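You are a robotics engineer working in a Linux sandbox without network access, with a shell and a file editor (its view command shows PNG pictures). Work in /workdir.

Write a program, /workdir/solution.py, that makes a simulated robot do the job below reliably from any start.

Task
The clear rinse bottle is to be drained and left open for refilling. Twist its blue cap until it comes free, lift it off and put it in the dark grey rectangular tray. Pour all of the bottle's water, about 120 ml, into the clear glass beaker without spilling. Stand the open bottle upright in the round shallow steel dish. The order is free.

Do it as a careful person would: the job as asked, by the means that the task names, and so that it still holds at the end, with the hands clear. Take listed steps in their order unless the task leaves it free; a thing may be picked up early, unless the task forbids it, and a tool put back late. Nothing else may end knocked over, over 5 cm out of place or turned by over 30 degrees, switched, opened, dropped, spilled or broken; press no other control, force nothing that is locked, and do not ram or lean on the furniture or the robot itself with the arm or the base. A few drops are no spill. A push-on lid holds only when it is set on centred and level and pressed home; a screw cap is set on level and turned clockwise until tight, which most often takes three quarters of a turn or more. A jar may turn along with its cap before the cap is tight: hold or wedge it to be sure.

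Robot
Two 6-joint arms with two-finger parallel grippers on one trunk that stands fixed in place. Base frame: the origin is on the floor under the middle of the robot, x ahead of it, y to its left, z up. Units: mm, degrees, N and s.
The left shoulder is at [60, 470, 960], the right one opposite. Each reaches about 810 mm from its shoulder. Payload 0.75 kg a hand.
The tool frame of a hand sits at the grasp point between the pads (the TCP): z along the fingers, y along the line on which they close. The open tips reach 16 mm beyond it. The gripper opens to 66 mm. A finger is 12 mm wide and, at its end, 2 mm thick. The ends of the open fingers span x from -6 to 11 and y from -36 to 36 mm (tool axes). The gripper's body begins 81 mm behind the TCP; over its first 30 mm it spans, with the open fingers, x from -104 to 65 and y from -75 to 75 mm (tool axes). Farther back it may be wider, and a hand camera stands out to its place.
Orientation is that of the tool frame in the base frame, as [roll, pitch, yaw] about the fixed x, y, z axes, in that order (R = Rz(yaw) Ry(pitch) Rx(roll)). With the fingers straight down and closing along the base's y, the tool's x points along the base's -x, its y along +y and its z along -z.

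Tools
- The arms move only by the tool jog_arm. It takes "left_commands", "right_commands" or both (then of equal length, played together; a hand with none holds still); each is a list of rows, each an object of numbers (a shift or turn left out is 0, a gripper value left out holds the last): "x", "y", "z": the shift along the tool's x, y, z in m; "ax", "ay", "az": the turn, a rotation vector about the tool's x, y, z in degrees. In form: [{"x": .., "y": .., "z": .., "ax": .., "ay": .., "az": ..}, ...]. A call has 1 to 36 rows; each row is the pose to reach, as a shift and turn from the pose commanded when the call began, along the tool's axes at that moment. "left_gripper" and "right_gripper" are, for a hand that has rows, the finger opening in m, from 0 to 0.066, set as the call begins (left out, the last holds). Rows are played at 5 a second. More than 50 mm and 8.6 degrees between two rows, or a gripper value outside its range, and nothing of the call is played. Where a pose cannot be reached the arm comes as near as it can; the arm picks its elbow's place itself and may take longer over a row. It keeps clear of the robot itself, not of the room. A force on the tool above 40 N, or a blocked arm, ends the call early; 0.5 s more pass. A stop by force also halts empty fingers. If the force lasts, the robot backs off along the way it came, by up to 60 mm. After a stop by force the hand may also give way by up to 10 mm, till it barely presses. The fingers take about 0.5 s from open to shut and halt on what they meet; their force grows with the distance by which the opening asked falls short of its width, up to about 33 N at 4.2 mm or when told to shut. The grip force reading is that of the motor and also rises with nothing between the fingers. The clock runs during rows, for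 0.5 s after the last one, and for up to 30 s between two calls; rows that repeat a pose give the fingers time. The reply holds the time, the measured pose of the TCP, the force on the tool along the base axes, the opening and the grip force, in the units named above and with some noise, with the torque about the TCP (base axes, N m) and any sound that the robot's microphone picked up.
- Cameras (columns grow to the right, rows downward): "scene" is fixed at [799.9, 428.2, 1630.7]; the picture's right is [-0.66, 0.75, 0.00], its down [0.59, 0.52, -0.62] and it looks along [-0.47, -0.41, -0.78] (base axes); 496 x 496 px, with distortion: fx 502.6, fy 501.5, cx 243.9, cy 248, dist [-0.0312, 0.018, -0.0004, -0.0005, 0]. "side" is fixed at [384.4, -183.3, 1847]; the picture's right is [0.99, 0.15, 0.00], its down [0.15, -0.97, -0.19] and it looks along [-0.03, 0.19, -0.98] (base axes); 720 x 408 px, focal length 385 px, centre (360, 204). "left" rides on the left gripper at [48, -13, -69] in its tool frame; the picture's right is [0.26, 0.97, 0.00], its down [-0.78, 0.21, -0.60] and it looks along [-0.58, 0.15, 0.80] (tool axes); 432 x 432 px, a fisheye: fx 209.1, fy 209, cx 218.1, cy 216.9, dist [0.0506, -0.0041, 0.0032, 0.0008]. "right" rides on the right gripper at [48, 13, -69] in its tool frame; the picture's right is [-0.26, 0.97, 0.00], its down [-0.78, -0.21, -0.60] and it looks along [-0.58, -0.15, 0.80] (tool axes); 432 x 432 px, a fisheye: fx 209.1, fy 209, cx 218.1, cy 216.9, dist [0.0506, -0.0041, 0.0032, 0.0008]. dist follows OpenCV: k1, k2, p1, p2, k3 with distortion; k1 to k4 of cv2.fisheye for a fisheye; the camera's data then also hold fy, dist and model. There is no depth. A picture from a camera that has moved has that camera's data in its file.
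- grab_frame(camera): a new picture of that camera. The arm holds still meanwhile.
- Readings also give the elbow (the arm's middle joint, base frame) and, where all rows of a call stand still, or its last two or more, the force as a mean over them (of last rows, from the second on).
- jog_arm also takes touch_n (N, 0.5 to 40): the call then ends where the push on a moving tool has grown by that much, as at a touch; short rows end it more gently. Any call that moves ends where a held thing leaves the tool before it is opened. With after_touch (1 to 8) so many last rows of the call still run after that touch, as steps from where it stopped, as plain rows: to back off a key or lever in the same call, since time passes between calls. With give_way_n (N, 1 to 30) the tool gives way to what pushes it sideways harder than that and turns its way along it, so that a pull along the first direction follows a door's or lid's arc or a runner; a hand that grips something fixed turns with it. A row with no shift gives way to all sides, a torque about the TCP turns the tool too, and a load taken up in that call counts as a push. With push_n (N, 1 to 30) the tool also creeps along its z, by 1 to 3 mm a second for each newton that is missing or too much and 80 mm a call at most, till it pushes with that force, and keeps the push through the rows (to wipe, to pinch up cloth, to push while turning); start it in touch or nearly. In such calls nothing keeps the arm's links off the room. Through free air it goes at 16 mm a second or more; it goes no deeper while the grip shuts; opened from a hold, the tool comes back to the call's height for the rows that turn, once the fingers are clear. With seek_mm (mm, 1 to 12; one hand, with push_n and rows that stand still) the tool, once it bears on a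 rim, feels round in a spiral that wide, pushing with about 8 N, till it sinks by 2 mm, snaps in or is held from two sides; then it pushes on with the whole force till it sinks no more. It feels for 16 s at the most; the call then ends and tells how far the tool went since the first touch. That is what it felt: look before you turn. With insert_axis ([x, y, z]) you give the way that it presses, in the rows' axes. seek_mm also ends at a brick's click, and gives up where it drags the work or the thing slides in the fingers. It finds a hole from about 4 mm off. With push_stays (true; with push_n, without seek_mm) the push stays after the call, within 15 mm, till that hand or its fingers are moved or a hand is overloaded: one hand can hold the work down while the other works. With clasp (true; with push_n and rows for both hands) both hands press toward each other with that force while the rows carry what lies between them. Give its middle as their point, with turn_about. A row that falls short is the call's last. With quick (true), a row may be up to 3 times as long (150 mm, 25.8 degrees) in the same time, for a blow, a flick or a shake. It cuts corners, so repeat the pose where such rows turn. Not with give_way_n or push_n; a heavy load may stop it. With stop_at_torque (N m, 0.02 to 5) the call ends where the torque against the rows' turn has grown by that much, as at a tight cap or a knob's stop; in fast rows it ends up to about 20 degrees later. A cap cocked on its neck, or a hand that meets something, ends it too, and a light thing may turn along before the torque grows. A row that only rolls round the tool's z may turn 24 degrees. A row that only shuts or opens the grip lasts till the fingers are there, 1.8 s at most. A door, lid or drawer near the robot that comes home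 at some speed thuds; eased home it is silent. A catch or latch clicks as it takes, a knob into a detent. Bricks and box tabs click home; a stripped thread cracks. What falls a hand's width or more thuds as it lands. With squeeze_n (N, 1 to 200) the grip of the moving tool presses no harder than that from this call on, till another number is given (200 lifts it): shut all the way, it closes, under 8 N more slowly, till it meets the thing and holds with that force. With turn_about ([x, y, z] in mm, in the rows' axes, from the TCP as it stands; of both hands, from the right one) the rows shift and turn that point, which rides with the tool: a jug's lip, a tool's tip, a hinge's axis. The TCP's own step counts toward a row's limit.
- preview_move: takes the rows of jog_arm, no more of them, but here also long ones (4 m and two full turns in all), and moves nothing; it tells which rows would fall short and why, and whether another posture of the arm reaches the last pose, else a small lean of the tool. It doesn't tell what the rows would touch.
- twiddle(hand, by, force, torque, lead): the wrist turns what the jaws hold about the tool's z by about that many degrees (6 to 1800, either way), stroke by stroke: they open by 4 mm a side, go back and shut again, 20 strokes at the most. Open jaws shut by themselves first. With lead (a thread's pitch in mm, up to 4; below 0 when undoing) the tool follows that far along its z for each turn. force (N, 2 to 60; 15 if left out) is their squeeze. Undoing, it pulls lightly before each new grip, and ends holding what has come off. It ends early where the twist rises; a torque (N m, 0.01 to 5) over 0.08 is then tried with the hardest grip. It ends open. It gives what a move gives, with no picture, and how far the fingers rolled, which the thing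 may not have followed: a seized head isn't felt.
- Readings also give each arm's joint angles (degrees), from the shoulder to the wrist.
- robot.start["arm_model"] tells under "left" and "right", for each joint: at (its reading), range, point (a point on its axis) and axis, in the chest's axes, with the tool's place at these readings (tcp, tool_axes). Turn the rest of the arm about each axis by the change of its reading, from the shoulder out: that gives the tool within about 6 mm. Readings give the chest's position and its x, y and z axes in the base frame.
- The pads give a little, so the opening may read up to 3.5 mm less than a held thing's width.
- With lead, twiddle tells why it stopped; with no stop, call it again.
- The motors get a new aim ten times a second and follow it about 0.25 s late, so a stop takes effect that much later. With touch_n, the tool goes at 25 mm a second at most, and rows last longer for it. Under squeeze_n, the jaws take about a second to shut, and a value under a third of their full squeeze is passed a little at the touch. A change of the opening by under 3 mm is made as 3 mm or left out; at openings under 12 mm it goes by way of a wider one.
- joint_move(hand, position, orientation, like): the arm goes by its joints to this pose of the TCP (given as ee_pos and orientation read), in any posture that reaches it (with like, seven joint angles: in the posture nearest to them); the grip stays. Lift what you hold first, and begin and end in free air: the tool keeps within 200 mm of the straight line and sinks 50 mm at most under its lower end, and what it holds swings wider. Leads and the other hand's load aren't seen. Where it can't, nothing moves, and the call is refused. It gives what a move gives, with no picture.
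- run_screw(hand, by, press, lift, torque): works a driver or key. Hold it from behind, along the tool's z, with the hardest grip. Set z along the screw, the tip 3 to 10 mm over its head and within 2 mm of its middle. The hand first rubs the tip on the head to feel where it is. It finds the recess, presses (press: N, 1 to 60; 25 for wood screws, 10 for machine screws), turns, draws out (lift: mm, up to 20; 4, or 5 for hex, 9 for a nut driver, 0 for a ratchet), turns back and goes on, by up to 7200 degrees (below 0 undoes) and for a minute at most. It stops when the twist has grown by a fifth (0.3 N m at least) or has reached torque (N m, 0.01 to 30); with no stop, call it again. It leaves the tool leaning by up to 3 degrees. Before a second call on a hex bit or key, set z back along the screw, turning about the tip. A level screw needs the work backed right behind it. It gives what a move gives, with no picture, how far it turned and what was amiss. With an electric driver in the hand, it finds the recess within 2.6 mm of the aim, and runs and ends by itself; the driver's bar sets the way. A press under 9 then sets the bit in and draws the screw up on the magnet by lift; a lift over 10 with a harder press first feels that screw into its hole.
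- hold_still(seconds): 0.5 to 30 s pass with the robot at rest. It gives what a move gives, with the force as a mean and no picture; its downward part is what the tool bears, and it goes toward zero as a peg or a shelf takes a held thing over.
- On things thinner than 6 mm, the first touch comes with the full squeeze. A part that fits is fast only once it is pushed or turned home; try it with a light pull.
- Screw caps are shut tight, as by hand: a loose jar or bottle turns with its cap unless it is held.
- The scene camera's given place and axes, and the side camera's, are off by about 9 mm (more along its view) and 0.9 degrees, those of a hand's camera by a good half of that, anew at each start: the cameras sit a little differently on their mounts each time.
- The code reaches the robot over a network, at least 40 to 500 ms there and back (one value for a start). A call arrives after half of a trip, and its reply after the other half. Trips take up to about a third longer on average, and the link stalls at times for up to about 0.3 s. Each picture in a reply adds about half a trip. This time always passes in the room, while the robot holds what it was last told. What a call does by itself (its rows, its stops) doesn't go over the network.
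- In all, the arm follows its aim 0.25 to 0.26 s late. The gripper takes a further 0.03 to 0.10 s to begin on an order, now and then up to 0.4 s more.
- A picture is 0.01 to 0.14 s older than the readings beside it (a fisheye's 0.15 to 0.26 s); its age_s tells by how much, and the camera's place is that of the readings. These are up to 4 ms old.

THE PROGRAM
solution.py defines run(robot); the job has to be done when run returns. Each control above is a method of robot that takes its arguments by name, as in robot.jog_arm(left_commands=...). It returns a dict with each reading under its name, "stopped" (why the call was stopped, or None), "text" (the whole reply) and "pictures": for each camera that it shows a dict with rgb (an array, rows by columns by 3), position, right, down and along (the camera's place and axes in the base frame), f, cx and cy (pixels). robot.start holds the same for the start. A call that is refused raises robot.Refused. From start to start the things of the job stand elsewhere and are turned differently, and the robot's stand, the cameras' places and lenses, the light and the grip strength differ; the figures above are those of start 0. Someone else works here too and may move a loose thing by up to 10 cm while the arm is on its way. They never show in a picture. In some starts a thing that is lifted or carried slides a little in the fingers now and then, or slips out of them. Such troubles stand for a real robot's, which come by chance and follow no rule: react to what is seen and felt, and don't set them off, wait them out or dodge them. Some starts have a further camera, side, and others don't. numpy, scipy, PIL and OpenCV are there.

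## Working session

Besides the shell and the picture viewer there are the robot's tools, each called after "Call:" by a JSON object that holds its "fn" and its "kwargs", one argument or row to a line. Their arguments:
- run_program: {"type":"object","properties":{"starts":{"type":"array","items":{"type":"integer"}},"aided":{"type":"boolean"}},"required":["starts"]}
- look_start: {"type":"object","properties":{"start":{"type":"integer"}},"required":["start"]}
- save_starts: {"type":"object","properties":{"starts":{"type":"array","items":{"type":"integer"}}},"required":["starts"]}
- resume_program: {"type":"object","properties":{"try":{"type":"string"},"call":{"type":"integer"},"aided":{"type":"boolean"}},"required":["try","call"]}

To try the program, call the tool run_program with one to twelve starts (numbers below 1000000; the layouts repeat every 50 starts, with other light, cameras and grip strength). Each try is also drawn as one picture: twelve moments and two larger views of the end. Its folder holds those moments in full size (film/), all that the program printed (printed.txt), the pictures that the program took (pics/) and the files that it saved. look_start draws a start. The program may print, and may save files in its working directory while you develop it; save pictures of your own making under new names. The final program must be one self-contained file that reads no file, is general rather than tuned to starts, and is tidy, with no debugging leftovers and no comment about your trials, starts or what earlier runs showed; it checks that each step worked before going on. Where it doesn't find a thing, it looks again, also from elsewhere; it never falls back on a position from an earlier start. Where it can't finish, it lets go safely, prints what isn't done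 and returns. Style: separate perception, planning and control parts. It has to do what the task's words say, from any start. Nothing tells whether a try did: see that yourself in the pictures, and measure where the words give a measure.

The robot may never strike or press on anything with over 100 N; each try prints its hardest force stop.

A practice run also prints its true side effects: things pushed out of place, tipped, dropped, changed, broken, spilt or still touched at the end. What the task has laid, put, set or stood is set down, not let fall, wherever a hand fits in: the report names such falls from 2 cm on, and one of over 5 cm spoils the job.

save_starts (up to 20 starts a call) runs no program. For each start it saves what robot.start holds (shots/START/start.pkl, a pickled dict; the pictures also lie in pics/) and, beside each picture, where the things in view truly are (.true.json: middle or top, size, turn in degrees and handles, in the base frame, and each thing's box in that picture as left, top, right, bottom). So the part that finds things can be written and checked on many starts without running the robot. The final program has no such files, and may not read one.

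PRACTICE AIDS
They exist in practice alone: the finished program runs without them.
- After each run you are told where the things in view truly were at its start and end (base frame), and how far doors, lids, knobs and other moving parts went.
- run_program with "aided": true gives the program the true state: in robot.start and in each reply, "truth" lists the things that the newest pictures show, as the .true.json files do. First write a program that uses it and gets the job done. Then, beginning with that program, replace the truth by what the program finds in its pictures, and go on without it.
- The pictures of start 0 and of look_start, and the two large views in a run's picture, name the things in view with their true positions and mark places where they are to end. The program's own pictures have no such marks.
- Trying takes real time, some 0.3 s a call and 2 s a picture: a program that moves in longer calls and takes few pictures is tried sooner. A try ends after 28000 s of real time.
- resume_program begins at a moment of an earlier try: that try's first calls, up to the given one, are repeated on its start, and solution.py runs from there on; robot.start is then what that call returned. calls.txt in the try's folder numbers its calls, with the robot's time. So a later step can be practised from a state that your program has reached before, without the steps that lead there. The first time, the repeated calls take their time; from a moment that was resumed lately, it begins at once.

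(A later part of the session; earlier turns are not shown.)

```bash
cd /workdir && cat src/30_shapes.py src/35_map.py
```

```text
# --------------------------------------------------------------------------- perception: things

BOTTLE_RADIUS, SHOULDER_HEIGHT, BOTTLE_HEIGHT, CAP_OVER_FOOT = 35.0, 88.0, 136.0, 129.5
DISH_FLOOR, TRAY_FLOOR = 14.0, 4.0
CELL = 2.0
WIDE_REACHES = (16, 10, 6, 3, 2)  # pixels, round by round, for a guess that may be a centimetre or two off


def arc(radius, z, start=0.0, stop=360.0, step=7.5):
    a = np.radians(np.linspace(start, stop, max(3, int(abs(stop - start) / step))))
    return np.c_[radius * np.cos(a), radius * np.sin(a), np.full(len(a), float(z))]


def cylinder_outline(eye, radius, bottom, top):
    """Silhouette of an upright cylinder."""
    facing, half = bearing(eye), np.degrees(np.arccos(min(1.0, radius / max(np.hypot(*eye[:2]), 1e-6))))
    near, far = (facing - half, facing + half), (facing + half, facing + 360 - half)
    curves = [arc(radius, top, *(far if eye[2] > top else near))]
    if half > 6:
        curves.append(arc(radius, bottom, *(near if eye[2] > bottom else far)))
        heights = np.linspace(bottom, top, 5 + int((top - bottom) / 8))[1:-1, None]
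        curves += [radius * level(a) + UP * heights for a in near]
    return curves


def match(view, channel, kind, xs, ys, z, outlines, strong, stride=1.3):
    """For each outline (points and inward normals), the share of it that shows as an edge around each cell."""
    pad = int(max(np.abs(points).max() for points, _ in outlines) / CELL) + 2
    more = CELL * np.arange(1, pad + 1)
    image, valid = view.plan(channel, *(np.r_[v[0] - more[::-1], v, v[-1] + more] for v in (xs, ys)), z)
    valid = cv2.erode(valid.astype(np.uint8), np.ones((5, 5), np.uint8))
    maps = {}

    def edges(way):
        if way not in maps:
            dx, dy = stride * level(way)[:2]
            before, after = (cv2.warpAffine(image, np.float32([[1, 0, s * dy], [0, 1, s * dx]]), image.shape[::-1])
                             for s in (1, -1))
            e = np.clip(response(before, image, after, kind) / strong, -1, 1).astype(np.float32)
            e = np.where(valid, cv2.dilate(e, np.ones((2, 2), np.uint8)), np.float32(0.25))
            maps[way] = np.where(valid, e - cv2.blur(np.maximum(e, 0), (15, 15)) * 0.5, e)
        return maps[way]

    scores = np.zeros((len(outlines), len(xs), len(ys)), np.float32)
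    for score, (points, normals) in zip(scores, outlines):
        for (i, j), normal in zip(np.round(points[:, :2] / CELL).astype(int) + pad, normals):
            score += edges(15 * round(bearing(normal) / 15) % 360)[i:i + len(xs), j:j + len(ys)] / len(points)
    return scores


def rings(radius, scales):
    return [(arc(radius * s, 0)[:-1], -arc(1, 0)[:-1]) for s in scales]


class Shape:
    """A thing's look, and the height `z` at which its origin is expected.

    `contrast` is that of a clear edge and `blur` the model's own error in mm; from nearer than `near` that error
    shows in the picture. A sighting counts if it is seen from at least the slope `steepness`, shows the share `least`
    of its edges and fits better than `doubt`. Where its `scores` tell no heading, each of `headings` is tried.
    """
    headings = (0.0,)

    def __init__(self, name, above_table):
        self.name, self.z = name, TABLE_Z + above_table


class Cap(Shape):
    """Ribbed blue cylinder; its origin is its middle."""
    radius, height, scales = 23.1, 26.0, (0.9, 1.0, 1.1, 1.2)
    contrast, blur, near = 0.12, 0.5, 130.0
    steepness, least, doubt = 0.55, 0.65, 0.8

    def edges(self, view, eye):
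        return [(c, view.navy, "rise") for c in cylinder_outline(eye, self.radius, -self.height / 2, self.height / 2)]

    def scores(self, view, xs, ys, z):
        blue = np.clip((view.blue - 0.14) / 0.14, 0, 1).astype(np.float32)
        return match(view, cv2.GaussianBlur(blue, (0, 0), 1.0), "rise", xs, ys, z + self.height / 2,
                     rings(self.radius, self.scales), 0.3).max(0), None


class LyingCap(Cap):
    """The cap on its side, its axis along x."""
    ON_SIDE = turn([0, 1, 0], 90)
    headings, scales = np.arange(0, 180, 15.0), (0.7, 0.8, 0.9, 1.0)
    steepness = 0.7

    def edges(self, view, eye):
        return [(c @ self.ON_SIDE.T, channel, kind) for c, channel, kind in super().edges(view, eye @ self.ON_SIDE)]


class LyingBottle(LyingCap):
    """The closed bottle on its side: the cap, and behind it the dark outline of the glass."""
    headings, blur, near = np.arange(0, 360, 15.0), 3.0, 300.0
    least, doubt = 0.5, 0.55

    def edges(self, view, eye):
        abreast = at_height(eye @ self.ON_SIDE, 0)
        _, *body = cylinder_outline(abreast, BOTTLE_RADIUS - 1, 2 - CAP_OVER_FOOT, SHOULDER_HEIGHT - CAP_OVER_FOOT)
        return super().edges(view, eye) + [(c @ self.ON_SIDE.T, view.grey, "line") for c in body]


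class Beaker(Shape):
    """Glass whose rim shows as a thin dark ring; its origin is the middle of the rim."""
    radius, contrast, blur, near = 34.0, 0.06, 0.7, 130.0
    steepness, least, doubt = 0.5, 0.75, 0.75

    def edges(self, view, eye):
        return [(arc(self.radius, 0), view.grey, "line")]

    def scores(self, view, xs, ys, z):
        return match(view, view.grey, "line", xs, ys, z, rings(self.radius, (0.92, 0.96, 1.0, 1.04, 1.08)),
                     0.08, stride=2.0).max(0), None


class Mouth(Beaker):
    """The open bottle's mouth, a smaller ring of the same look."""
    radius, contrast, blur = 17.0, 0.06, 1.5


class Dish(Shape):
    """Steel dish; its origin is the middle of the rim."""
    radius, floor_radius, depth = 72.0, 65.5, 40.0
    contrast, blur, near = 0.08, 4.0, 420.0
    steepness, least, doubt = 0.85, 0.7, 0.5

    def edges(self, view, eye):
        floor = arc(self.floor_radius, -self.depth, bearing(eye), bearing(eye) + 360)
        through = floor + (eye - floor) * self.depth / (eye[2] + self.depth)
        floor = floor[np.hypot(through[:, 0], through[:, 1]) < self.radius - 6]
        return [(c, view.grey, kind) for c, kind in ((arc(self.radius, 0), "fall"), (floor, "rise")) if len(c) > 3]

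    def scores(self, view, xs, ys, z):
        scales = (0.94, 0.97, 1.0, 1.03, 1.06)
        rim = match(view, view.grey, "fall", xs, ys, z, rings(self.radius, scales), 0.2).max(0)
        floor = match(view, view.grey, "rise", xs, ys, z - self.depth, rings(self.floor_radius, scales), 0.2).max(0)
        return 0.5 * (rim + cv2.dilate(floor, np.ones((5, 5), np.uint8))), None


class Tray(Shape):
    """Dark rectangular tray whose walls show as darker bands; its origin is the middle of the rim."""
    half, radius, height = np.array([107.8, 63.2, 0.0]), 125.0, 25.0
    contrast, blur, near = 0.2, 1.5, 350.0
    steepness, least, doubt = 0.6, 0.45, 0.75

    def sides(self):
        for out in np.array([[1, 0, 0], [0, 1, 0], [-1, 0, 0], [0, -1, 0]]):
            reach = np.cross(UP, out) * (self.half - 12)
            count = int(np.linalg.norm(reach) / 6)
            yield np.linspace(out * self.half - reach, out * self.half + reach, count), out

    def edges(self, view, eye):
        return [(side - UP * self.height * ((eye - side[0]) @ out > 0), view.grey, "fall") for side, out in self.sides()]

    def scores(self, view, xs, ys, z):
        points = np.concatenate([side for side, _ in self.sides()])
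        normals = np.concatenate([np.tile(-out, (len(side), 1)) for side, out in self.sides()])
        yaws = np.arange(0, 180, 5.0)
        outlines = [(points @ turn(UP, yaw).T, normals @ turn(UP, yaw).T) for yaw in yaws]
        soft = cv2.GaussianBlur(view.grey, (0, 0), 2.0)
        scores = match(view, soft, "line", xs, ys, z - self.height / 2, outlines, 0.3, stride=5.0)
        return scores.max(0), yaws[scores.argmax(0)]


class Sighting:
    """A shape fitted to the edges in one view: place, axes, spread of the place, and how well it fits."""

    def __init__(self, shape, view, place, axes, reaches=(9, 6, 3, 2), lean=2.5):
        self.shape, self.view = shape, view
        x, zoom = np.r_[place, 0, 0, 0], np.clip(shape.near / np.linalg.norm(place - view.origin), 1.0, 3.0)
        for reach in reaches:
            points, found, normals, weight, shown = self.trace(x[:3], from_rotvec(x[3:]) @ axes, reach * zoom)

            def misfit(x):
                drawn = view.project(x[:3] + points @ (from_rotvec(x[3:]) @ axes).T)
                return np.r_[((drawn - found) * normals).sum(1) * weight / max(0.5, 0.2 * reach) / zoom,
                             x[3:] / [lean, lean, 10], (x[:3] - place) / 25]

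            fit = least_squares(misfit, x, loss="cauchy", max_nfev=12)
            x = np.r_[fit.x[:3], np.clip(fit.x[3:5], -7 * lean, 7 * lean), fit.x[5]]
        self.local, self.axes = (x[:3] - view.origin) @ view.axes, from_rotvec(x[3:]) @ axes
        self.spread = np.linalg.inv(fit.jac.T @ fit.jac + 1e-4 * np.eye(6))[:3, :3]
        self.shown = shown.mean()
        self.quality = ((np.abs(misfit(x)[:len(points)]) < 1.6) * weight).sum() / max(shown.sum(), 1)

    @property
    def place(self):
        return self.view.origin + self.view.axes @ self.local

    def trace(self, place, axes, reach):
        view, parts = self.view, []
        for points, channel, kind in self.shape.edges(view, (view.origin - place) @ axes):
            px = view.project(place + points @ axes.T)
            normals = normals_of(px)
            normals *= np.sign(((view.project(place) - px) * normals).sum(1).sum())
            shift, strength = snap(channel, px, normals, reach, kind)
            found = px + normals * shift[:, None]
            shown = (sample(view.valid, px) > 0.99) & (sample(view.valid, found) > 0.99)
            parts.append((points, found, normals, np.clip(2 * strength / self.shape.contrast - 1, 0, 1) * shown, shown))
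        return (np.concatenate(column) for column in zip(*parts))


def best_of(sightings):
    return max(sightings, key=lambda sighting: sighting.quality * sighting.shown)


def search(shape, view, low, high, count=3):
    """The best fits of a shape whose origin lies at its height between the corners `low` and `high`."""
    xs, ys = (np.arange(a, b, CELL) for a, b in zip(low[:2], high[:2]))
    score, yaws = shape.scores(view, xs, ys, shape.z)
    sightings = []
    for _ in range(count):
        i, j = np.unravel_index(score.argmax(), score.shape)
        if score[i, j] < 0.3:
            break
        sightings.append(best_of(Sighting(shape, view, np.array([xs[i], ys[j], shape.z]), turn(UP, yaw), (5, 3, 2))
                                 for yaw in (shape.headings if yaws is None else [yaws[i, j]])))
        sightings[-1].score = score[i, j]
        score[np.hypot(xs[:, None] - xs[i], ys - ys[j]) < 30] = 0
    return sightings


def track_cap(view, place, axis=UP):
    return Sighting(CAP, view, place, swing_onto(UP, axis), WIDE_REACHES)


def cap_shows(view, place):
    """Whether the picture is blue where the cap's near wall should be."""
    facing = bearing(view.origin - place)
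    wall = np.concatenate([arc(CAP.radius, z, facing - 30, facing + 30) for z in (-6, 0, 6)])
    px = view.project(place + wall)
    share = np.mean(100 * sample(view.blue, px) > 0.15 * np.exp(sample(view.grey, px)))
    log("  confirm blue", share)
    return share > 0.6


def find_held_cap(view, place, axis):
    """The cap on the held bottle, as seen from above."""
    found = search(Cap("held cap", place[2] - TABLE_Z), view, place[:2] - 60, place[:2] + 60, 1)
    return best_of(track_cap(view, guess, axis) for guess in [place] + [sighting.place for sighting in found])


def find_mouth(view, place, axis):
    """The mouth of the held bottle, which may have slid by some centimetres from `place`."""
    axes, span = swing_onto(UP, axis), np.arange(-30, 30.1, 1.5)
    shifts = np.stack(np.meshgrid(span, span, [0.0]), -1).reshape(-1, 3)
    values = (sample(view.grey, view.project(place + (shifts[:, None] + arc(MOUTH.radius + more, 0)) @ axes.T))
              for more in (-3, 0, 3))
    score = np.clip(response(*values, "line") / 0.12, -1, 1).mean(1)
    sightings = []
    for _ in range(3):
        shift = shifts[score.argmax()]
        sightings.append(Sighting(MOUTH, view, place + axes @ shift, axes, (4, 3, 2), lean=5.0))
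        score[np.linalg.norm(shifts - shift, axis=1) < 5] = -1
    return best_of(sightings)


def stream_shows(view, lip, across):
    """Whether a thin bright line hangs under the lip."""
    drop = np.arange(8.0, 40.0, 2.0)[:, None, None]
    aside = np.arange(-10, 10.1, 0.5)[:, None] + np.linspace(-0.3, 0.3, 7) * (drop - drop.mean())
    before, middle, after = (sample(view.grey, view.project(lip - UP * drop[..., None] + across * (aside + s)[..., None]))
                             for s in (-3, 0, 3))
    return np.median(middle - np.maximum(before, after), axis=0).max() > 0.022


BEAKER, DISH, TRAY = Beaker("beaker", 95), Dish("dish", 42), Tray("tray", 24)
CAP, LYING_BOTTLE = Cap("capped bottle", CAP_OVER_FOOT), LyingBottle("lying bottle", BOTTLE_RADIUS)
LOOSE_CAP, LYING_CAP = Cap("loose cap", 15), LyingCap("lying cap", 25)
MOUTH, MOUTH_IN_DISH = Mouth("open bottle", BOTTLE_HEIGHT), Mouth("bottle in the dish", BOTTLE_HEIGHT + DISH_FLOOR)


# --------------------------------------------------------------------------- perception: the map

class Eye:
    """A hand camera on an arm whose joints read off by unknown amounts.

    `errors` holds the seven joint offsets, then a small turn and shift of the camera on its mount.
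    """
    SPREAD = np.array([1.2, 1.2, 0.01, 1.2, 3.0, 3.0, 3.0, 0.5, 0.5, 0.5, 1.0, 1.0, 1.0])

    def __init__(self, model):
        self.model = model
        self.errors = np.zeros(13)
        self.mount = None

    def pose(self, reading):
        """Place and axes of the camera at these joint readings."""
        p, R = self.model.forward(reading + self.errors[:7])
        return p + R @ (self.mount[0] + self.errors[10:]), R @ from_rotvec(self.errors[7:10]) @ self.mount[1]

    def slopes(self, reading, point):
        """How a point that rides with the camera moves with each error."""
        axes, pivots, _, R = self.model.chain(reading + self.errors[:7])
        origin = self.pose(reading)[0]
        return np.c_[np.radians(np.cross(axes, point - pivots)).T, np.radians(np.cross(R.T, point - origin)).T, R]


class Map:
    """Places of the things on the table and the errors of both arms, adjusted together to all sightings."""

    def __init__(self, eyes):
        self.eyes = list(eyes)
        self.places = []
        self.heights = []  # what is known of each place's height: its value and its spread
        self.current, self.headings = {}, {}
        self.records = []
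        self.ties = set()  # places that link the two arms, and so are never doubted
        self.spread = np.diag(np.tile(Eye.SPREAD, len(self.eyes)) ** 2)

    def __contains__(self, shape):
        return shape in self.current

    def __getitem__(self, shape):
        return self.places[self.current[shape]].copy()

    def axes(self, shape):
        return turn(UP, self.headings.get(shape, 0.0))

    def forget(self, *shapes):
        for shape in shapes:
            self.current.pop(shape, None)

    def expect(self, shape, place):
        """Give a thing a new place, of which there is no sighting yet."""
        self.current[shape] = len(self.places)
        self.places.append(place)
        self.heights.append((shape.z, 1.0))
        self.adjust()

    def record(self, sighting, index):
        view, local = sighting.view, sighting.local
        size_error = np.hypot(0.01, 0.3 * np.linalg.norm(local) / (view.focal[0] * sighting.shape.radius))
        spread = view.axes.T @ sighting.spread @ view.axes + np.outer(local, local) * size_error ** 2
        return view.eye, view.reading, index, local, spread + np.eye(3) * (sighting.shape.blur ** 2 + 1.2)

    def linearise(self, record):
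        """Miss, slopes over all unknowns and spread of one record, in the base frame."""
        eye, reading, index, local, spread = record
        origin, axes = eye.pose(reading)
        seen = origin + axes @ local
        slopes = np.zeros((3, 13 * len(self.eyes) + 3 * len(self.places)))
        k = 13 * self.eyes.index(eye)
        slopes[:, k:k + 13] = eye.slopes(reading, seen)
        if index is None:
            return seen, slopes, axes @ spread @ axes.T
        k = 13 * len(self.eyes) + 3 * index
        slopes[:, k:k + 3] = -np.eye(3)
        return seen - self.places[index], slopes, axes @ spread @ axes.T

    def surprise(self, sighting):
        """How far, in standard deviations, a sighting lies from the thing's height and from its known place."""
        seen, slopes, spread = self.linearise(self.record(sighting, None))
        high = abs(seen[2] - sighting.shape.z) / np.sqrt((slopes @ self.spread @ slopes.T + spread)[2, 2] + 4)
        if sighting.shape not in self:
            return high, np.inf
        miss, slopes, spread = self.linearise(self.record(sighting, self.current[sighting.shape]))
        return high, np.sqrt(miss @ np.linalg.solve(slopes @ self.spread @ slopes.T + spread + np.eye(3), miss))

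    def add(self, sighting):
        """Take a sighting in; a thing that is not where it was gets a new place."""
        shape, seen = sighting.shape, self.linearise(self.record(sighting, None))[0]
        if shape not in self or self.surprise(sighting)[1] > (4.5 if gap(seen, self[shape]) > 20 else 7.5):
            self.expect(shape, seen)
        self.headings[shape] = bearing(sighting.axes[:, 0])
        self.take_in(sighting, self.current[shape])

    def tie(self, sighting, eye, reading, place, blur):
        """Link the arms by a thing that one sees and the other holds at `place`, give or take `blur` along its tool's axes.

        Returns the place that suits both best.
        """
        origin, axes = eye.pose(reading)
        to_camera, index = eye.mount[1].T, len(self.places)
        self.records.append((eye, reading, index, (place - origin) @ axes, to_camera @ np.diag(blur ** 2) @ to_camera.T))
        self.places.append(place)
        self.heights.append((place[2], 1e3))
        self.ties.add(index)
        self.take_in(sighting, index)
        return self.places[index]

    def take_in(self, sighting, index):
        self.records.append(self.record(sighting, index))
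        self.adjust()
        view = sighting.view
        view.origin, view.axes = view.eye.pose(view.reading)

    def adjust(self):
        split = 13 * len(self.eyes)
        prior = np.concatenate([Eye.SPREAD] * len(self.eyes) + [[1e3, 1e3, spread] for _, spread in self.heights]) ** -2.0
        for sweep in range(4):
            off = np.concatenate([eye.errors for eye in self.eyes] +
                                 [UP * (p[2] - z) for p, (z, _) in zip(self.places, self.heights)])
            normal, pull = np.diag(prior), prior * off
            for record in self.records:
                miss, slopes, spread = self.linearise(record)
                weight = np.linalg.inv(spread)
                if sweep and record[2] not in self.ties:
                    weight /= 1 + miss @ weight @ miss / 9
                normal += slopes.T @ weight @ slopes
                pull += slopes.T @ weight @ miss
            self.spread = np.linalg.inv(normal)
            step = -self.spread @ pull
            for eye, change in zip(self.eyes, step[:split].reshape(-1, 13)):
                eye.errors += change
            self.places = [p + change for p, change in zip(self.places, step[split:].reshape(-1, 3))]

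    def spot(self, view, shape):
        """The sighting of a thing in a view, if there is a trustworthy one."""
        if shape in self:
            low, high = self[shape][:2] - 125, self[shape][:2] + 125
        else:
            low, high = np.maximum([190, -640], view.origin[:2] - 360), np.minimum([740, 640], view.origin[:2] + 360)
        found = search(shape, view, low, high)
        if isinstance(shape, Cap) and shape in self:
            found.append(Sighting(shape, view, self[shape], self.axes(shape), WIDE_REACHES))
        best, best_rank = None, shape.doubt
        for sighting in found:
            way = view.origin - sighting.place
            high_by, off_by = self.surprise(sighting)
            is_bottle = shape is BEAKER and any(gap(sighting.place, self[top]) < 55 for top in (CAP, MOUTH) if top in self)
            followed = shape is CAP and shape in self and gap(sighting.place, self[shape]) < 30
            plausible = np.linalg.norm(way) < 480 and (followed or unit(way)[2] > shape.steepness) and high_by < 3.5
            rank = sighting.quality + 0.15 * (off_by < 4.5)
            if plausible and not is_bottle and sighting.shown > shape.least and rank > best_rank:
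                best, best_rank = sighting, rank
        return best

    def confirms(self, view, shape):
        """Whether a close view, which may show only a part of a thing, has it still in its place."""
        seen = Sighting(shape, view, self[shape], self.axes(shape), (12, 8, 5, 3))
        log("  confirm", shape.name, seen.place - self[shape], "q%.2f shown%.2f" % (seen.quality, seen.shown))
        return seen.shown < 0.25 or (seen.quality > 0.4 and gap(seen.place, self[shape]) < 12)

    def follow(self, view, shape):
        """Take in a close view of a thing that is expected near its place; tells whether it was there."""
        seen = Sighting(shape, view, self[shape], self.axes(shape), WIDE_REACHES)
        log("  follow", shape.name, seen.place - self[shape], "q%.2f shown%.2f" % (seen.quality, seen.shown))
        there = seen.quality > shape.doubt - 0.1 and gap(seen.place, self[shape]) < 25
        if there:
            self.add(seen)
        return there

    def observe(self, view, *shapes):
        """Take in what a view shows of these things; returns the sightings by thing."""
        seen = {}
        for shape in shapes:
            sighting = self.spot(view, shape)
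            if sighting:
                self.add(sighting)
                seen[shape] = sighting
        return seen
```

```bash
cd /workdir && cat src/40_plan.py src/50_arm.py src/55_scout.py
```

```text
# --------------------------------------------------------------------------- planning

BOTTLE_PROFILE = np.array([[0, SHOULDER_HEIGHT, 116, BOTTLE_HEIGHT], [BOTTLE_RADIUS, BOTTLE_RADIUS, 20, 20]])  # height, radius
LIP_RADIUS, CAP_BELOW_MOUTH = 18.0, 6.5
GRIP_HEIGHT, GRIP_DEPTH, GRIP_DIP = 82.0, 22.0, 12.0  # the bottle fits only deep between the flaring fingers
CAP_GRIP, DEEP_CAP_GRIP = np.array([[2.0, 0.0, 9.0], [2.0, 0.0, 2.0]])  # the middle of a pinched cap, in tool axes
CARRY_Z = BEAKER.z + 25
TWIST_PLACE = np.array([355.0, -130.0, CARRY_Z])
WAIT_PLACE = np.array([440.0, 170.0, CARRY_Z + 20])
POUR_REACH = 690.0  # farther out, the shoulder is too weak to raise the full bottle
BEAKER_LEEWAY = 42.0
PLATFORM_FRONT, PLATFORM_Z = 200.0, 833.0
ROLLS = np.arange(50.0, 136.0, 5.0)
HAND_CORNERS = np.array([[x, y, z] for x, half, z in (
    (4, 38, 16), (4, 48, -17), (-24, 55, -50), (20, 60, -50), (-28, 75, -74), (-4, 75, -74), (20, 75, -74),
    (-28, 75, -98), (20, 75, -111), (-66, 21, -96), (-102, 21, -96), (-111, 21, -117), (52, 24, -66), (65, 24, -80),
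    (40, 40, -150), (45, 45, -200)) for y in np.linspace(-half, half, 5)], float)


class Hold:
    """How the bottle sits in the hand: the middle of its mouth and its axis, in tool axes."""
    DEEPER_PER_WIDTH = 3.7

    def __init__(self, tool, mouth, width):
        p, R = tool
        self.mouth, self.axis = (mouth - p) @ R, UP @ R
        self.width, self.slid = width, 0.0

    def feel(self, width):
        """A bottle that slides goes deeper between the flaring fingers, and they shut a little."""
        if self.width - width > 0.5:
            deeper = self.DEEPER_PER_WIDTH * (self.width - width)
            self.mouth, self.width, self.slid = self.mouth - UP * deeper, width, self.slid + deeper

    def blur(self):
        """How well the bottle's place is known along the tool's axes; the fingers keep it centred between them."""
        return np.array([3.0 + self.slid, 1.5, 3.0 + self.slid])

    def refit(self, tool, mouth):
        """Take the mouth to be where it was seen; a bottle that has slid has also swung about its middle."""
        p, R = tool
        mouth = (mouth - p) @ R * [1, 0, 1]
        if self.slid:
            self.axis = unit(self.axis + UP * (mouth - self.mouth)[2] / (BOTTLE_HEIGHT / 2))
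        self.mouth = mouth

    def placed(self, tool, below_mouth=0.0):
        """A point on the bottle's axis, and the axis."""
        p, R = tool
        return p + R @ (self.mouth - below_mouth * self.axis), R @ self.axis

    def surface(self):
        heights = np.arange(0, BOTTLE_HEIGHT + 1, 8.0)
        skin = np.concatenate([arc(np.interp(h, *BOTTLE_PROFILE), h - BOTTLE_HEIGHT, step=20) for h in heights])
        return self.mouth + skin @ swing_onto(UP, self.axis).T

    def lowest(self, tool):
        p, R = tool
        return (p + self.surface() @ R.T)[:, 2].min()

    def upright(self, foot, heading):
        """Tool pose that stands the bottle on `foot`."""
        R = tool_axes(heading, GRIP_DIP)
        R = swing_onto(R @ self.axis, UP) @ R
        return foot + UP * BOTTLE_HEIGHT - R @ self.mouth, R


def viewpoint(arm, target, distance, dip, veer):
    """Tool pose whose camera has the target in the clear part of its picture."""
    R = tool_axes(arm.heading_to(target) + veer, dip)
    return target - R @ (distance * turn([0, 1, 0], -10) @ UP + [48, 0, -69]), R


def side_pose(place, heading, back, z):
    """Tool pose with the TCP `back` before a place and at height z, fingers almost level."""
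    return at_height(place - level(heading) * back, z), tool_axes(heading, GRIP_DIP)


def grasp_pose(foot, heading):
    dip = np.radians(GRIP_DIP)
    return side_pose(foot, heading, -GRIP_DEPTH * np.cos(dip), foot[2] + GRIP_HEIGHT - GRIP_DEPTH * np.sin(dip))


def twisting_pose(holder, cap, axis, height):
    """Tool pose on the cap's axis, with the hand's bulk turned away from the arm that holds the bottle."""
    R = swing_onto(UP, axis) @ tool_axes(holder.heading_to(cap) + 180, 90)
    return cap + axis * height - 2 * R[:, 0], R


def room_for_grasp(arm, place, heading, obstacles):
    """How far a hand round the bottle at `place` keeps from the obstacles (rim, radius); -inf if it cannot get there."""
    p, R = grasp_pose(at_height(place, TABLE_Z), heading)
    if arm.solve(p, R) is None:
        return -np.inf
    points = p + HAND_CORNERS @ R.T
    room = np.maximum(points[:, 0] - PLATFORM_FRONT, points[:, 2] - PLATFORM_Z).min()
    for rim, radius in obstacles:
        room = min(room, np.maximum(np.hypot(*(points - rim)[:, :2].T) - radius, points[:, 2] - rim[2]).min())
    return room


def best_heading(arm, place, obstacles):
    """Heading for a hand round the bottle at `place`: clear of the obstacles and easy for the arm."""
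    def cost(veer):
        heading = arm.heading_to(place) + veer
        p, R = grasp_pose(at_height(place, TABLE_Z), heading)
        cramped = 215 - gap(p - R[:, 2] * arm.model.hand, arm.model.shoulder)
        return 0.2 * abs(veer) + 3 * max(0, 16 - room_for_grasp(arm, place, heading, obstacles)) + 0.3 * max(0, cramped)

    return arm.heading_to(place) + min(range(-50, 51, 5), key=cost)


def roomy_spot(arm, place, obstacles):
    """The nearest place with room for the arm's grasp to which the bottle can go straight, low over the bench."""
    def clearance(p):
        return min([gap(p, rim) - radius for rim, radius in obstacles] + [BOTTLE_RADIUS + 8])

    def cost(spot):
        squeezed = clearance(place) - min(map(clearance, np.linspace(place, spot, 12)))
        room = room_for_grasp(arm, spot, best_heading(arm, spot, obstacles), obstacles)
        return gap(spot, place) + 20 * max(0, 16 - room) + 100 * squeezed

    return min((np.array([x, y, CAP.z]) for x in range(330, 451, 40) for y in range(-80, 321, 40)), key=cost)


def pouring_postures(arm, hold, beaker):
    """A posture high over the beaker and one for each of ROLLS.

    The bottle rolls about the line from the wrist to its lip, so the wrist joints alone do the pouring and the
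    lip stays put. Before the water comes, the shoulder holds the bottle's body clear of the rim.
    """
    lip = beaker - 14 * level(arm.heading_to(beaker) - 52) + UP * 26
    lever = UP * arm.model.hand + hold.mouth + LIP_RADIUS * unit(np.cross(UP, hold.axis))
    ahead = tool_axes(arm.heading_to(lip), 16)[:, 2]
    wrist, unrolled = lip - ahead * np.linalg.norm(lever), frame(ahead, UP) @ frame(lever, hold.axis).T
    body = np.vstack([hold.surface(), HAND_CORNERS])
    postures, q, lift = [], None, 0.0
    for roll in ROLLS[::-1]:
        R = turn(ahead, roll) @ unrolled
        p = wrist + R[:, 2] * arm.model.hand
        q = arm.posture(p, R, q)
        points = p + body @ R.T
        beside = np.maximum(np.hypot(*(points - beaker)[:, :2].T) - BEAKER.radius - 11, 0)
        per_degree = np.radians(np.hypot(*(points - arm.model.shoulder)[:, :2].T))
        floor = np.maximum(beaker[2] + 12 - 2 * beside, TABLE_Z + 60)
        lift = max(lift, ((floor - points[:, 2]) / per_degree).max())
        postures.insert(0, q - SHOULDER * lift)
    return q - SHOULDER * ((CARRY_Z - points[:, 2]) / per_degree).max(), postures


def pouring_place(arm, beaker):
    """Where a beaker that stands too far from the pouring arm should go: if that will do, only as far as it may stay."""
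    excess = gap(beaker, arm.model.shoulder) - POUR_REACH
    shift = excess + 15 if excess > BEAKER_LEEWAY - 8 else min(excess + 15, BEAKER_LEEWAY - 5)
    return beaker - shift * level(arm.heading_to(beaker))


def overhead_axes(arm, *places, along=None):
    """Tool axes, as steep as can be, with which the arm reaches these places and the air above them.

    With `along`, the fingers close across that heading.
    """
    heading = arm.heading_to(places[0])
    for dip in range(90, 49, -5):
        R = tool_axes(heading, dip, 0.0 if along is None else wrap(2 * (heading - along)) / 2)
        if all(arm.solve(p + UP * up, R, least_bend=35.0) is not None for p in places for up in (-20, 90)):
            return R
    raise Trouble(f"the {arm.name} arm cannot reach {np.round(places[0])} from above")


def free_spot(obstacles, ys):
    """The place on the bench, at one of `ys`, that is farthest from the obstacles (rim, radius)."""
    spots = [np.array([x, y, TABLE_Z]) for x in (360, 400, 440) for y in ys]
    return max(spots, key=lambda spot: min((gap(spot, rim) - radius for rim, radius in obstacles), default=0))


def lies_in_tray(cap, tray, axes):
    return bool(np.all(np.abs((cap - tray) @ axes)[:2] < TRAY.half[:2] - CAP.radius + 4))


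# --------------------------------------------------------------------------- control: the arms

class Link:
    """The robot and its newest readings."""

    def __init__(self, robot):
        self.robot = robot
        self.readings = dict(robot.start)

    def call(self, name, **arguments):
        try:
            reply = getattr(self.robot, name)(**arguments)
        except self.robot.Refused as refusal:
            raise Trouble(f"{name} was refused: {refusal}") from refusal
        self.readings.update(reply)
        return reply


class Arm:
    """Moves one arm by true poses, allowing for its joint offsets and for the friction in its soft joints."""
    # Reading less aim (degrees) after a joint has turned up (first row) or down: at no load, and per N m.
    LAG = np.array([[-0.2, -0.4, 0, -0.15, -0.2, -0.2, -0.25], [0.2, 0.85, 0, 0.35, 0.2, 0.3, 0.25]])
    LAG_PER_OWN = np.array([[0, 0.075, 0, 0.0, 0, 0.1, 0], [0, 0.21, 0, 0.12, 0, 0.3, 0]])
    LAG_PER_HELD = np.array([[0, 0.45, 0, 0.5, 1.5, 1.0, 3.0], [0, 0.7, 0, 0.65, 1.5, 1.2, 3.0]])
    LEARNING = np.array([0.4, 0.6, 0, 0.4, 0.1, 0.3, 0.1])
    OPEN = 66.0

    def __init__(self, link, name):
        self.link, self.name = link, name
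        start = link.robot.start
        self.model = ArmModel(start["arm_model"][name], np.array(start["chest position"], float))
        self.eye = Eye(self.model)
        self.learnt = np.zeros((2, 7))
        self.load = 0.0
        self.held_cap = None  # its middle, in the tool's axes
        self.free_bend = 60.0  # with its elbow bent more than this, the arm can fold in one go
        self.aim = self.reading
        self.mount_score = 0.0

    @property
    def reading(self):
        return np.array(self.link.readings[self.name + "_joint angles"], float)

    @property
    def width(self):
        return self.link.readings[self.name + "_width"]

    @property
    def joints(self):
        return self.reading + self.eye.errors[:7]

    @property
    def pose(self):
        return self.model.forward(self.joints)

    @property
    def bend(self):
        return self.joints[3] - self.model.crank

    def lag(self, q):
        own, held = self.model.torques(q)
        return self.LAG + self.LAG_PER_OWN * own + self.LAG_PER_HELD * held * self.load + self.learnt

    def heading_to(self, point):
        return bearing(point - self.model.shoulder)

    def solve(self, p, R, near=None, least_bend=8.0):
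        """True joint angles for a pose, or None. Without `near`, a level hand gets its wrist bent up, any other down."""
        low, high = self.model.range.T + self.eye.errors[:7]
        found = [q for q in self.model.inverse(p, R)
                 if np.all((q > low + 3) & (q < high - 3) | (low == high)) and q[3] - self.model.crank > least_bend]
        if near is None:
            return min(found, default=None, key=lambda q: q[5] if R[2, 2] > -0.4 else abs(q[4]))
        return min(found, default=None, key=lambda q: np.abs(q - near).sum())

    def posture(self, p, R, near=None):
        q = self.solve(p, R, near)
        if q is None:
            raise Trouble(f"the {self.name} arm cannot reach {np.round(p)}")
        return q

    def row(self, start, aim):
        """Shift (m) and turn (degrees) from one joint aim to another, in the first one's tool axes."""
        (p0, R0), (p, R) = self.model.forward(start), self.model.forward(aim)
        return np.r_[(p - p0) @ R0 / 1000, to_rotvec(R0.T @ R)]

    def aim_at(self, q):
        """Go to a true posture by the joints; returns why the robot stopped, if it did."""
        aim = q - self.eye.errors[:7] - self.lag(q).mean(0)
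        place, axes = self.model.forward(aim)
        stopped = self.link.call("joint_move", hand=self.name, position=place.tolist(), like=aim.tolist(),
                                 orientation=Rotation.from_matrix(axes).as_euler("xyz", degrees=True).tolist())["stopped"]
        self.aim = self.reading if stopped else aim
        return stopped

    def halt(self, why):
        """After a stop the robot's aim is unknown: set it anew where the arm stands, and report."""
        self.aim = self.reading
        self.aim_at(self.joints)
        raise (ForceStop if "force" in why else Trouble)(f"the {self.name} arm was {why.split(';')[0]}")

    def send(self, aims, **grip):
        """Play these joint aims, a row each."""
        steps = []
        for start, aim in zip([self.aim] + aims, aims):
            row = self.row(start, aim)
            count = int(max(np.linalg.norm(row[:3]) / 0.046, np.linalg.norm(row[3:]) / 8.2)) + 1
            steps += list(np.linspace(start, aim, count + 1)[1:])
        for part in np.array_split(steps, (len(steps) + 35) // 36):
            rows = [dict(zip(("x", "y", "z", "ax", "ay", "az"), self.row(self.aim, aim).tolist())) for aim in part]
            stopped = self.link.call("jog_arm", **{self.name + "_commands": rows}, **grip)["stopped"]
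            if stopped:
                self.halt(stopped)
            self.aim = part[-1]

    def thread(self, postures, step, spin):
        """Even, eased steps along a chain of postures: at most `step` mm and `spin` degrees each."""
        chain = np.array([self.joints] + list(postures))
        places = np.array([self.model.forward(q)[0] for q in chain])
        turns = np.abs(np.diff(chain, axis=0))
        costs = np.max([np.linalg.norm(np.diff(places, axis=0), axis=1) / step,
                        turns.sum(1) / (1.6 * spin), turns.max(1) / spin], axis=0)
        along = np.r_[0, np.cumsum(costs + 1e-6)]
        t = np.linspace(0, 1, int(1.3 * along[-1]) + 3)[1:]
        t = along[-1] * (t - 0.3 * np.sin(2 * np.pi * t) / (2 * np.pi))
        return np.array([np.interp(t, along, column) for column in chain.T]).T

    def trace(self, postures, step, spin, learn=False):
        """Run through true postures, each joint aimed ahead by its lag.

        The aims end in the middle of the friction's play, where the joints do not creep.
        """
        path, last = self.thread(postures, step, spin) - self.eye.errors[:7], self.reading
        away = np.abs(path - last) > 0.12
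        moves, backward = away.any(0), (path[away.argmax(0), range(7)] < last).astype(int)
        aims = []
        for q in path:
            for j in np.flatnonzero(np.abs(q - last) > 0.12):
                backward[j], last[j] = q[j] < last[j], q[j]
            lag = self.lag(q)
            aims.append(q - np.where(moves, lag[backward, range(7)], lag.mean(0)))
        self.send(aims + aims[-1:] * 2 + [q - lag.mean(0)])
        if learn:
            self.learnt[backward, range(7)] += moves * self.LEARNING * np.clip(self.reading - q, -1.0, 1.0)
            self.learnt = np.clip(self.learnt, -1.2, 1.2)

    def fold(self, goal, stair, step=25.0, spin=6.0):
        """Go to a posture with shoulder and elbow taking turns, the hand's pitch kept meanwhile.

        When both fold the arm at once, their friction reads as a force on the tool that can reach the limit.
        """
        start = self.joints
        count = int(np.abs(goal - start)[[1, 3]].min() / stair) + 1
        for q in np.linspace(start, goal, count + 1)[1:]:
            raised = self.joints + SHOULDER * (q[1] - self.joints[1])
            p, R = self.model.forward(raised)
            kept = self.solve(p + (self.pose[1] - R)[:, 2] * self.model.hand, self.pose[1], self.joints)
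            self.trace([raised if kept is None or np.abs(kept - raised).max() > 25 else kept], step, spin)
            self.trace([q], step, spin)

    def follow(self, postures, step=25.0, spin=6.0, learn=True):
        """Run through true postures; a move that friction has stopped is finished by folding."""
        try:
            self.trace(postures, step, spin, learn)
        except ForceStop:
            change = postures[-1] - self.joints
            if change[1] > -0.5 or abs(change[6] + change[4]) > 45:
                raise
            self.free_bend = min(85.0, max(self.free_bend, self.bend + 15))
            self.fold(postures[-1], 8.0 if step > 15 else 1.5, step, spin)

    def glide(self, p, R=None, step=25.0, spin=6.0, learn=True):
        """Go straight to a pose."""
        p0, R0 = self.pose
        change = np.zeros(3) if R is None else to_rotvec(R @ R0.T)
        count = int(max(np.linalg.norm(p - p0) / 20, np.linalg.norm(change) / 8)) + 1
        postures = [self.joints]
        for share in np.arange(1, count + 1) / count:
            postures.append(self.posture(p0 + (p - p0) * share, from_rotvec(change * share) @ R0, postures[-1]))
        if np.abs(np.diff(postures, axis=0)).max() > 100:
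            raise Trouble(f"the {self.name} wrist would have to flip on its way")
        self.follow(postures[1:], step, spin, learn)

    def settle(self, p, R, step=25.0, spin=6.0, within=1.8):
        """Glide to a pose and take up what is left over."""
        for _ in range(3):
            self.glide(p, R, step, spin)
            if np.linalg.norm(self.pose[0] - p) < within:
                break

    def swing(self, p, R):
        """Go by the joints, in free air and with nothing that could spill."""
        q = self.posture(p, R)
        if self.aim_at(q):
            self.aim_at(self.joints)
            self.free_bend = min(85.0, max(self.free_bend, self.bend + 15))
            self.draw_in()
            if stopped := self.aim_at(q):
                self.halt(stopped)

    def rise(self, z):
        """Go up to a height: straight where the arm can, else by its shoulder."""
        p, R = self.pose
        if p[2] < z - 5 and self.solve(at_height(p, z), R, self.joints) is not None:
            self.glide(at_height(p, z), step=12, learn=False)
        elif p[2] < z - 5:
            lift = np.degrees((z - p[2]) / gap(p, self.model.shoulder))
            self.follow([self.joints - SHOULDER * lift - ELBOW * 0.8], 12, learn=False)

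    def lower(self, p, R, start=10.0):
        """Let a held thing down to where it should rest at tool place p, and on till the arm feels it stand."""
        self.settle(p + UP * start, R, step=10, within=2.5)
        for height in np.r_[np.arange(start - 7, 8, -7), np.arange(2.0, -23, -4)]:
            self.glide(p + UP * height, R, learn=False)
            reached = self.pose[0][2] - p[2]
            if reached - height > 5.0 and reached > 19:
                raise Blocked("something is in the way of the held thing")
            if reached - height > 3.0 and height < 0:
                return
        raise Trouble("nothing was felt under the held thing")

    def draw_in(self):
        """Bring a stretched arm nearer, rising a little."""
        if self.bend < self.free_bend - 2:
            more = self.free_bend + 3 - self.bend
            self.fold(self.joints + more * (ELBOW - 0.62 * SHOULDER - 0.38 * WRIST * np.cos(np.radians(self.joints[4]))), 9.0)

    def park(self):
        """Go to the waiting place over the arm's own side of the bench."""
        self.draw_in()
        self.swing(np.array([400.0, 300 if self.name == "left" else -330, 1100]), tool_axes(0, 90))

    def grip(self, width, squeeze=200):
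        self.send([self.aim] * (3 if squeeze == 200 else 8), **{self.name + "_gripper": width / 1000}, squeeze_n=squeeze)
        return self.width

    def look(self):
        """A picture from the hand camera, placed by the calibrated arm."""
        view = View(self.link.call("grab_frame", camera=self.name)["pictures"][self.name])
        if self.mount_score < 0.6 and self.width > self.OPEN - 2:
            readings = self.link.readings
            axes = Rotation.from_euler("xyz", readings[self.name + "_orientation"], degrees=True).as_matrix()
            *mount, score = fit_mount(view, np.array(readings[self.name + "_ee_pos"]), axes, self.width)
            if score > self.mount_score:
                self.eye.mount, self.mount_score = mount, score
        view.eye, view.reading = self.eye, self.reading
        view.origin, view.axes = self.eye.pose(view.reading)
        view.hide_fingers(*self.pose, self.width)
        if self.held_cap is not None:
            self.measure_cap(view)
        return view

    def measure_cap(self, view):
        """See how the held cap sits between the fingers, and leave it out of the view."""
        p, R = self.pose
        cap = track_cap(view, p + R @ self.held_cap, -R[:, 2])
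        log("cap in hand", (cap.place - p) @ R, cap.quality, cap.shown, angle_between(cap.axes[:, 2], -R[:, 2]))
        if cap.quality > 0.6:
            self.held_cap = (cap.place - p) @ R
        for z in (-CAP.height / 2, 0, CAP.height / 2):
            view.hide(p + R @ self.held_cap + arc(CAP.radius + 1, z, step=30) @ cap.axes.T)


# --------------------------------------------------------------------------- control: looking for things

class Scout:
    """Points the hand cameras at the bench and keeps the map up to date."""
    ROUND = np.array([[400, 80], [380, 300], [540, 120], [310, 120], [520, 380], [300, 400], [420, -40], [560, -20]])

    def __init__(self, left, right):
        self.left, self.right = left, right
        self.map = Map([left.eye, right.eye])

    @staticmethod
    def turn_to(arm, target, distance, veer=0.0, steepest=90):
        """Point the camera at a place as steeply as the arm can; tells whether it could."""
        for dip in range(steepest, 39, -10):
            pose = viewpoint(arm, target, distance, dip, veer)
            if arm.solve(*pose, least_bend=52.0) is not None:
                arm.swing(*pose)
                return True
        return False

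    def gaze(self, arm, target, distance, shapes, veer=0.0):
        """Look at a place; returns the sightings of these things."""
        return self.map.observe(arm.look(), *shapes) if self.turn_to(arm, target, distance, veer) else {}

    def find_any(self, arm, shapes, distance, also=(), veer=0.0):
        """Look from near by at a thing that has one of these shapes, and tell which.

        If it is not about where it was, search the arm's side of the bench.
        """
        for place in [None, *self.ROUND * (1, 1 if arm is self.left else -1)]:
            if place is not None:
                self.gaze(arm, at_height(place, max(shapes[0].z, BEAKER.z)), 280, shapes, veer)
            for shape in shapes:
                if shape in self.map and shape in self.gaze(arm, self.map[shape], distance, (shape, *also), veer):
                    self.map.forget(*(other for other in shapes if other is not shape))
                    return shape
                self.map.forget(shape)
        raise Trouble(f"the {shapes[0].name} was not found")

    def find(self, arm, shape, distance, also=(), veer=0.0):
        return self.map[self.find_any(arm, (shape,), distance, also, veer)]

    def survey(self):
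        """Find all four things. Seeing each from several sides also calibrates the arms."""
        left, right = self.left, self.right
        right.park()
        left.park()
        self.map.observe(left.look(), CAP, DISH)
        self.gaze(left, np.array([400.0, 60.0, CAP.z]), 270, (CAP, BEAKER), veer=20)
        self.map.observe(right.look(), TRAY, BEAKER)
        self.find(left, DISH, 270)
        left.park()
        self.gaze(right, np.array([400.0, -60.0, BEAKER.z]), 300, (CAP, BEAKER, TRAY), veer=-20)
        self.find(right, BEAKER, 220, (CAP,), veer=30)
        self.find(right, TRAY, 300, (BEAKER,), veer=-30)
        right.park()
```

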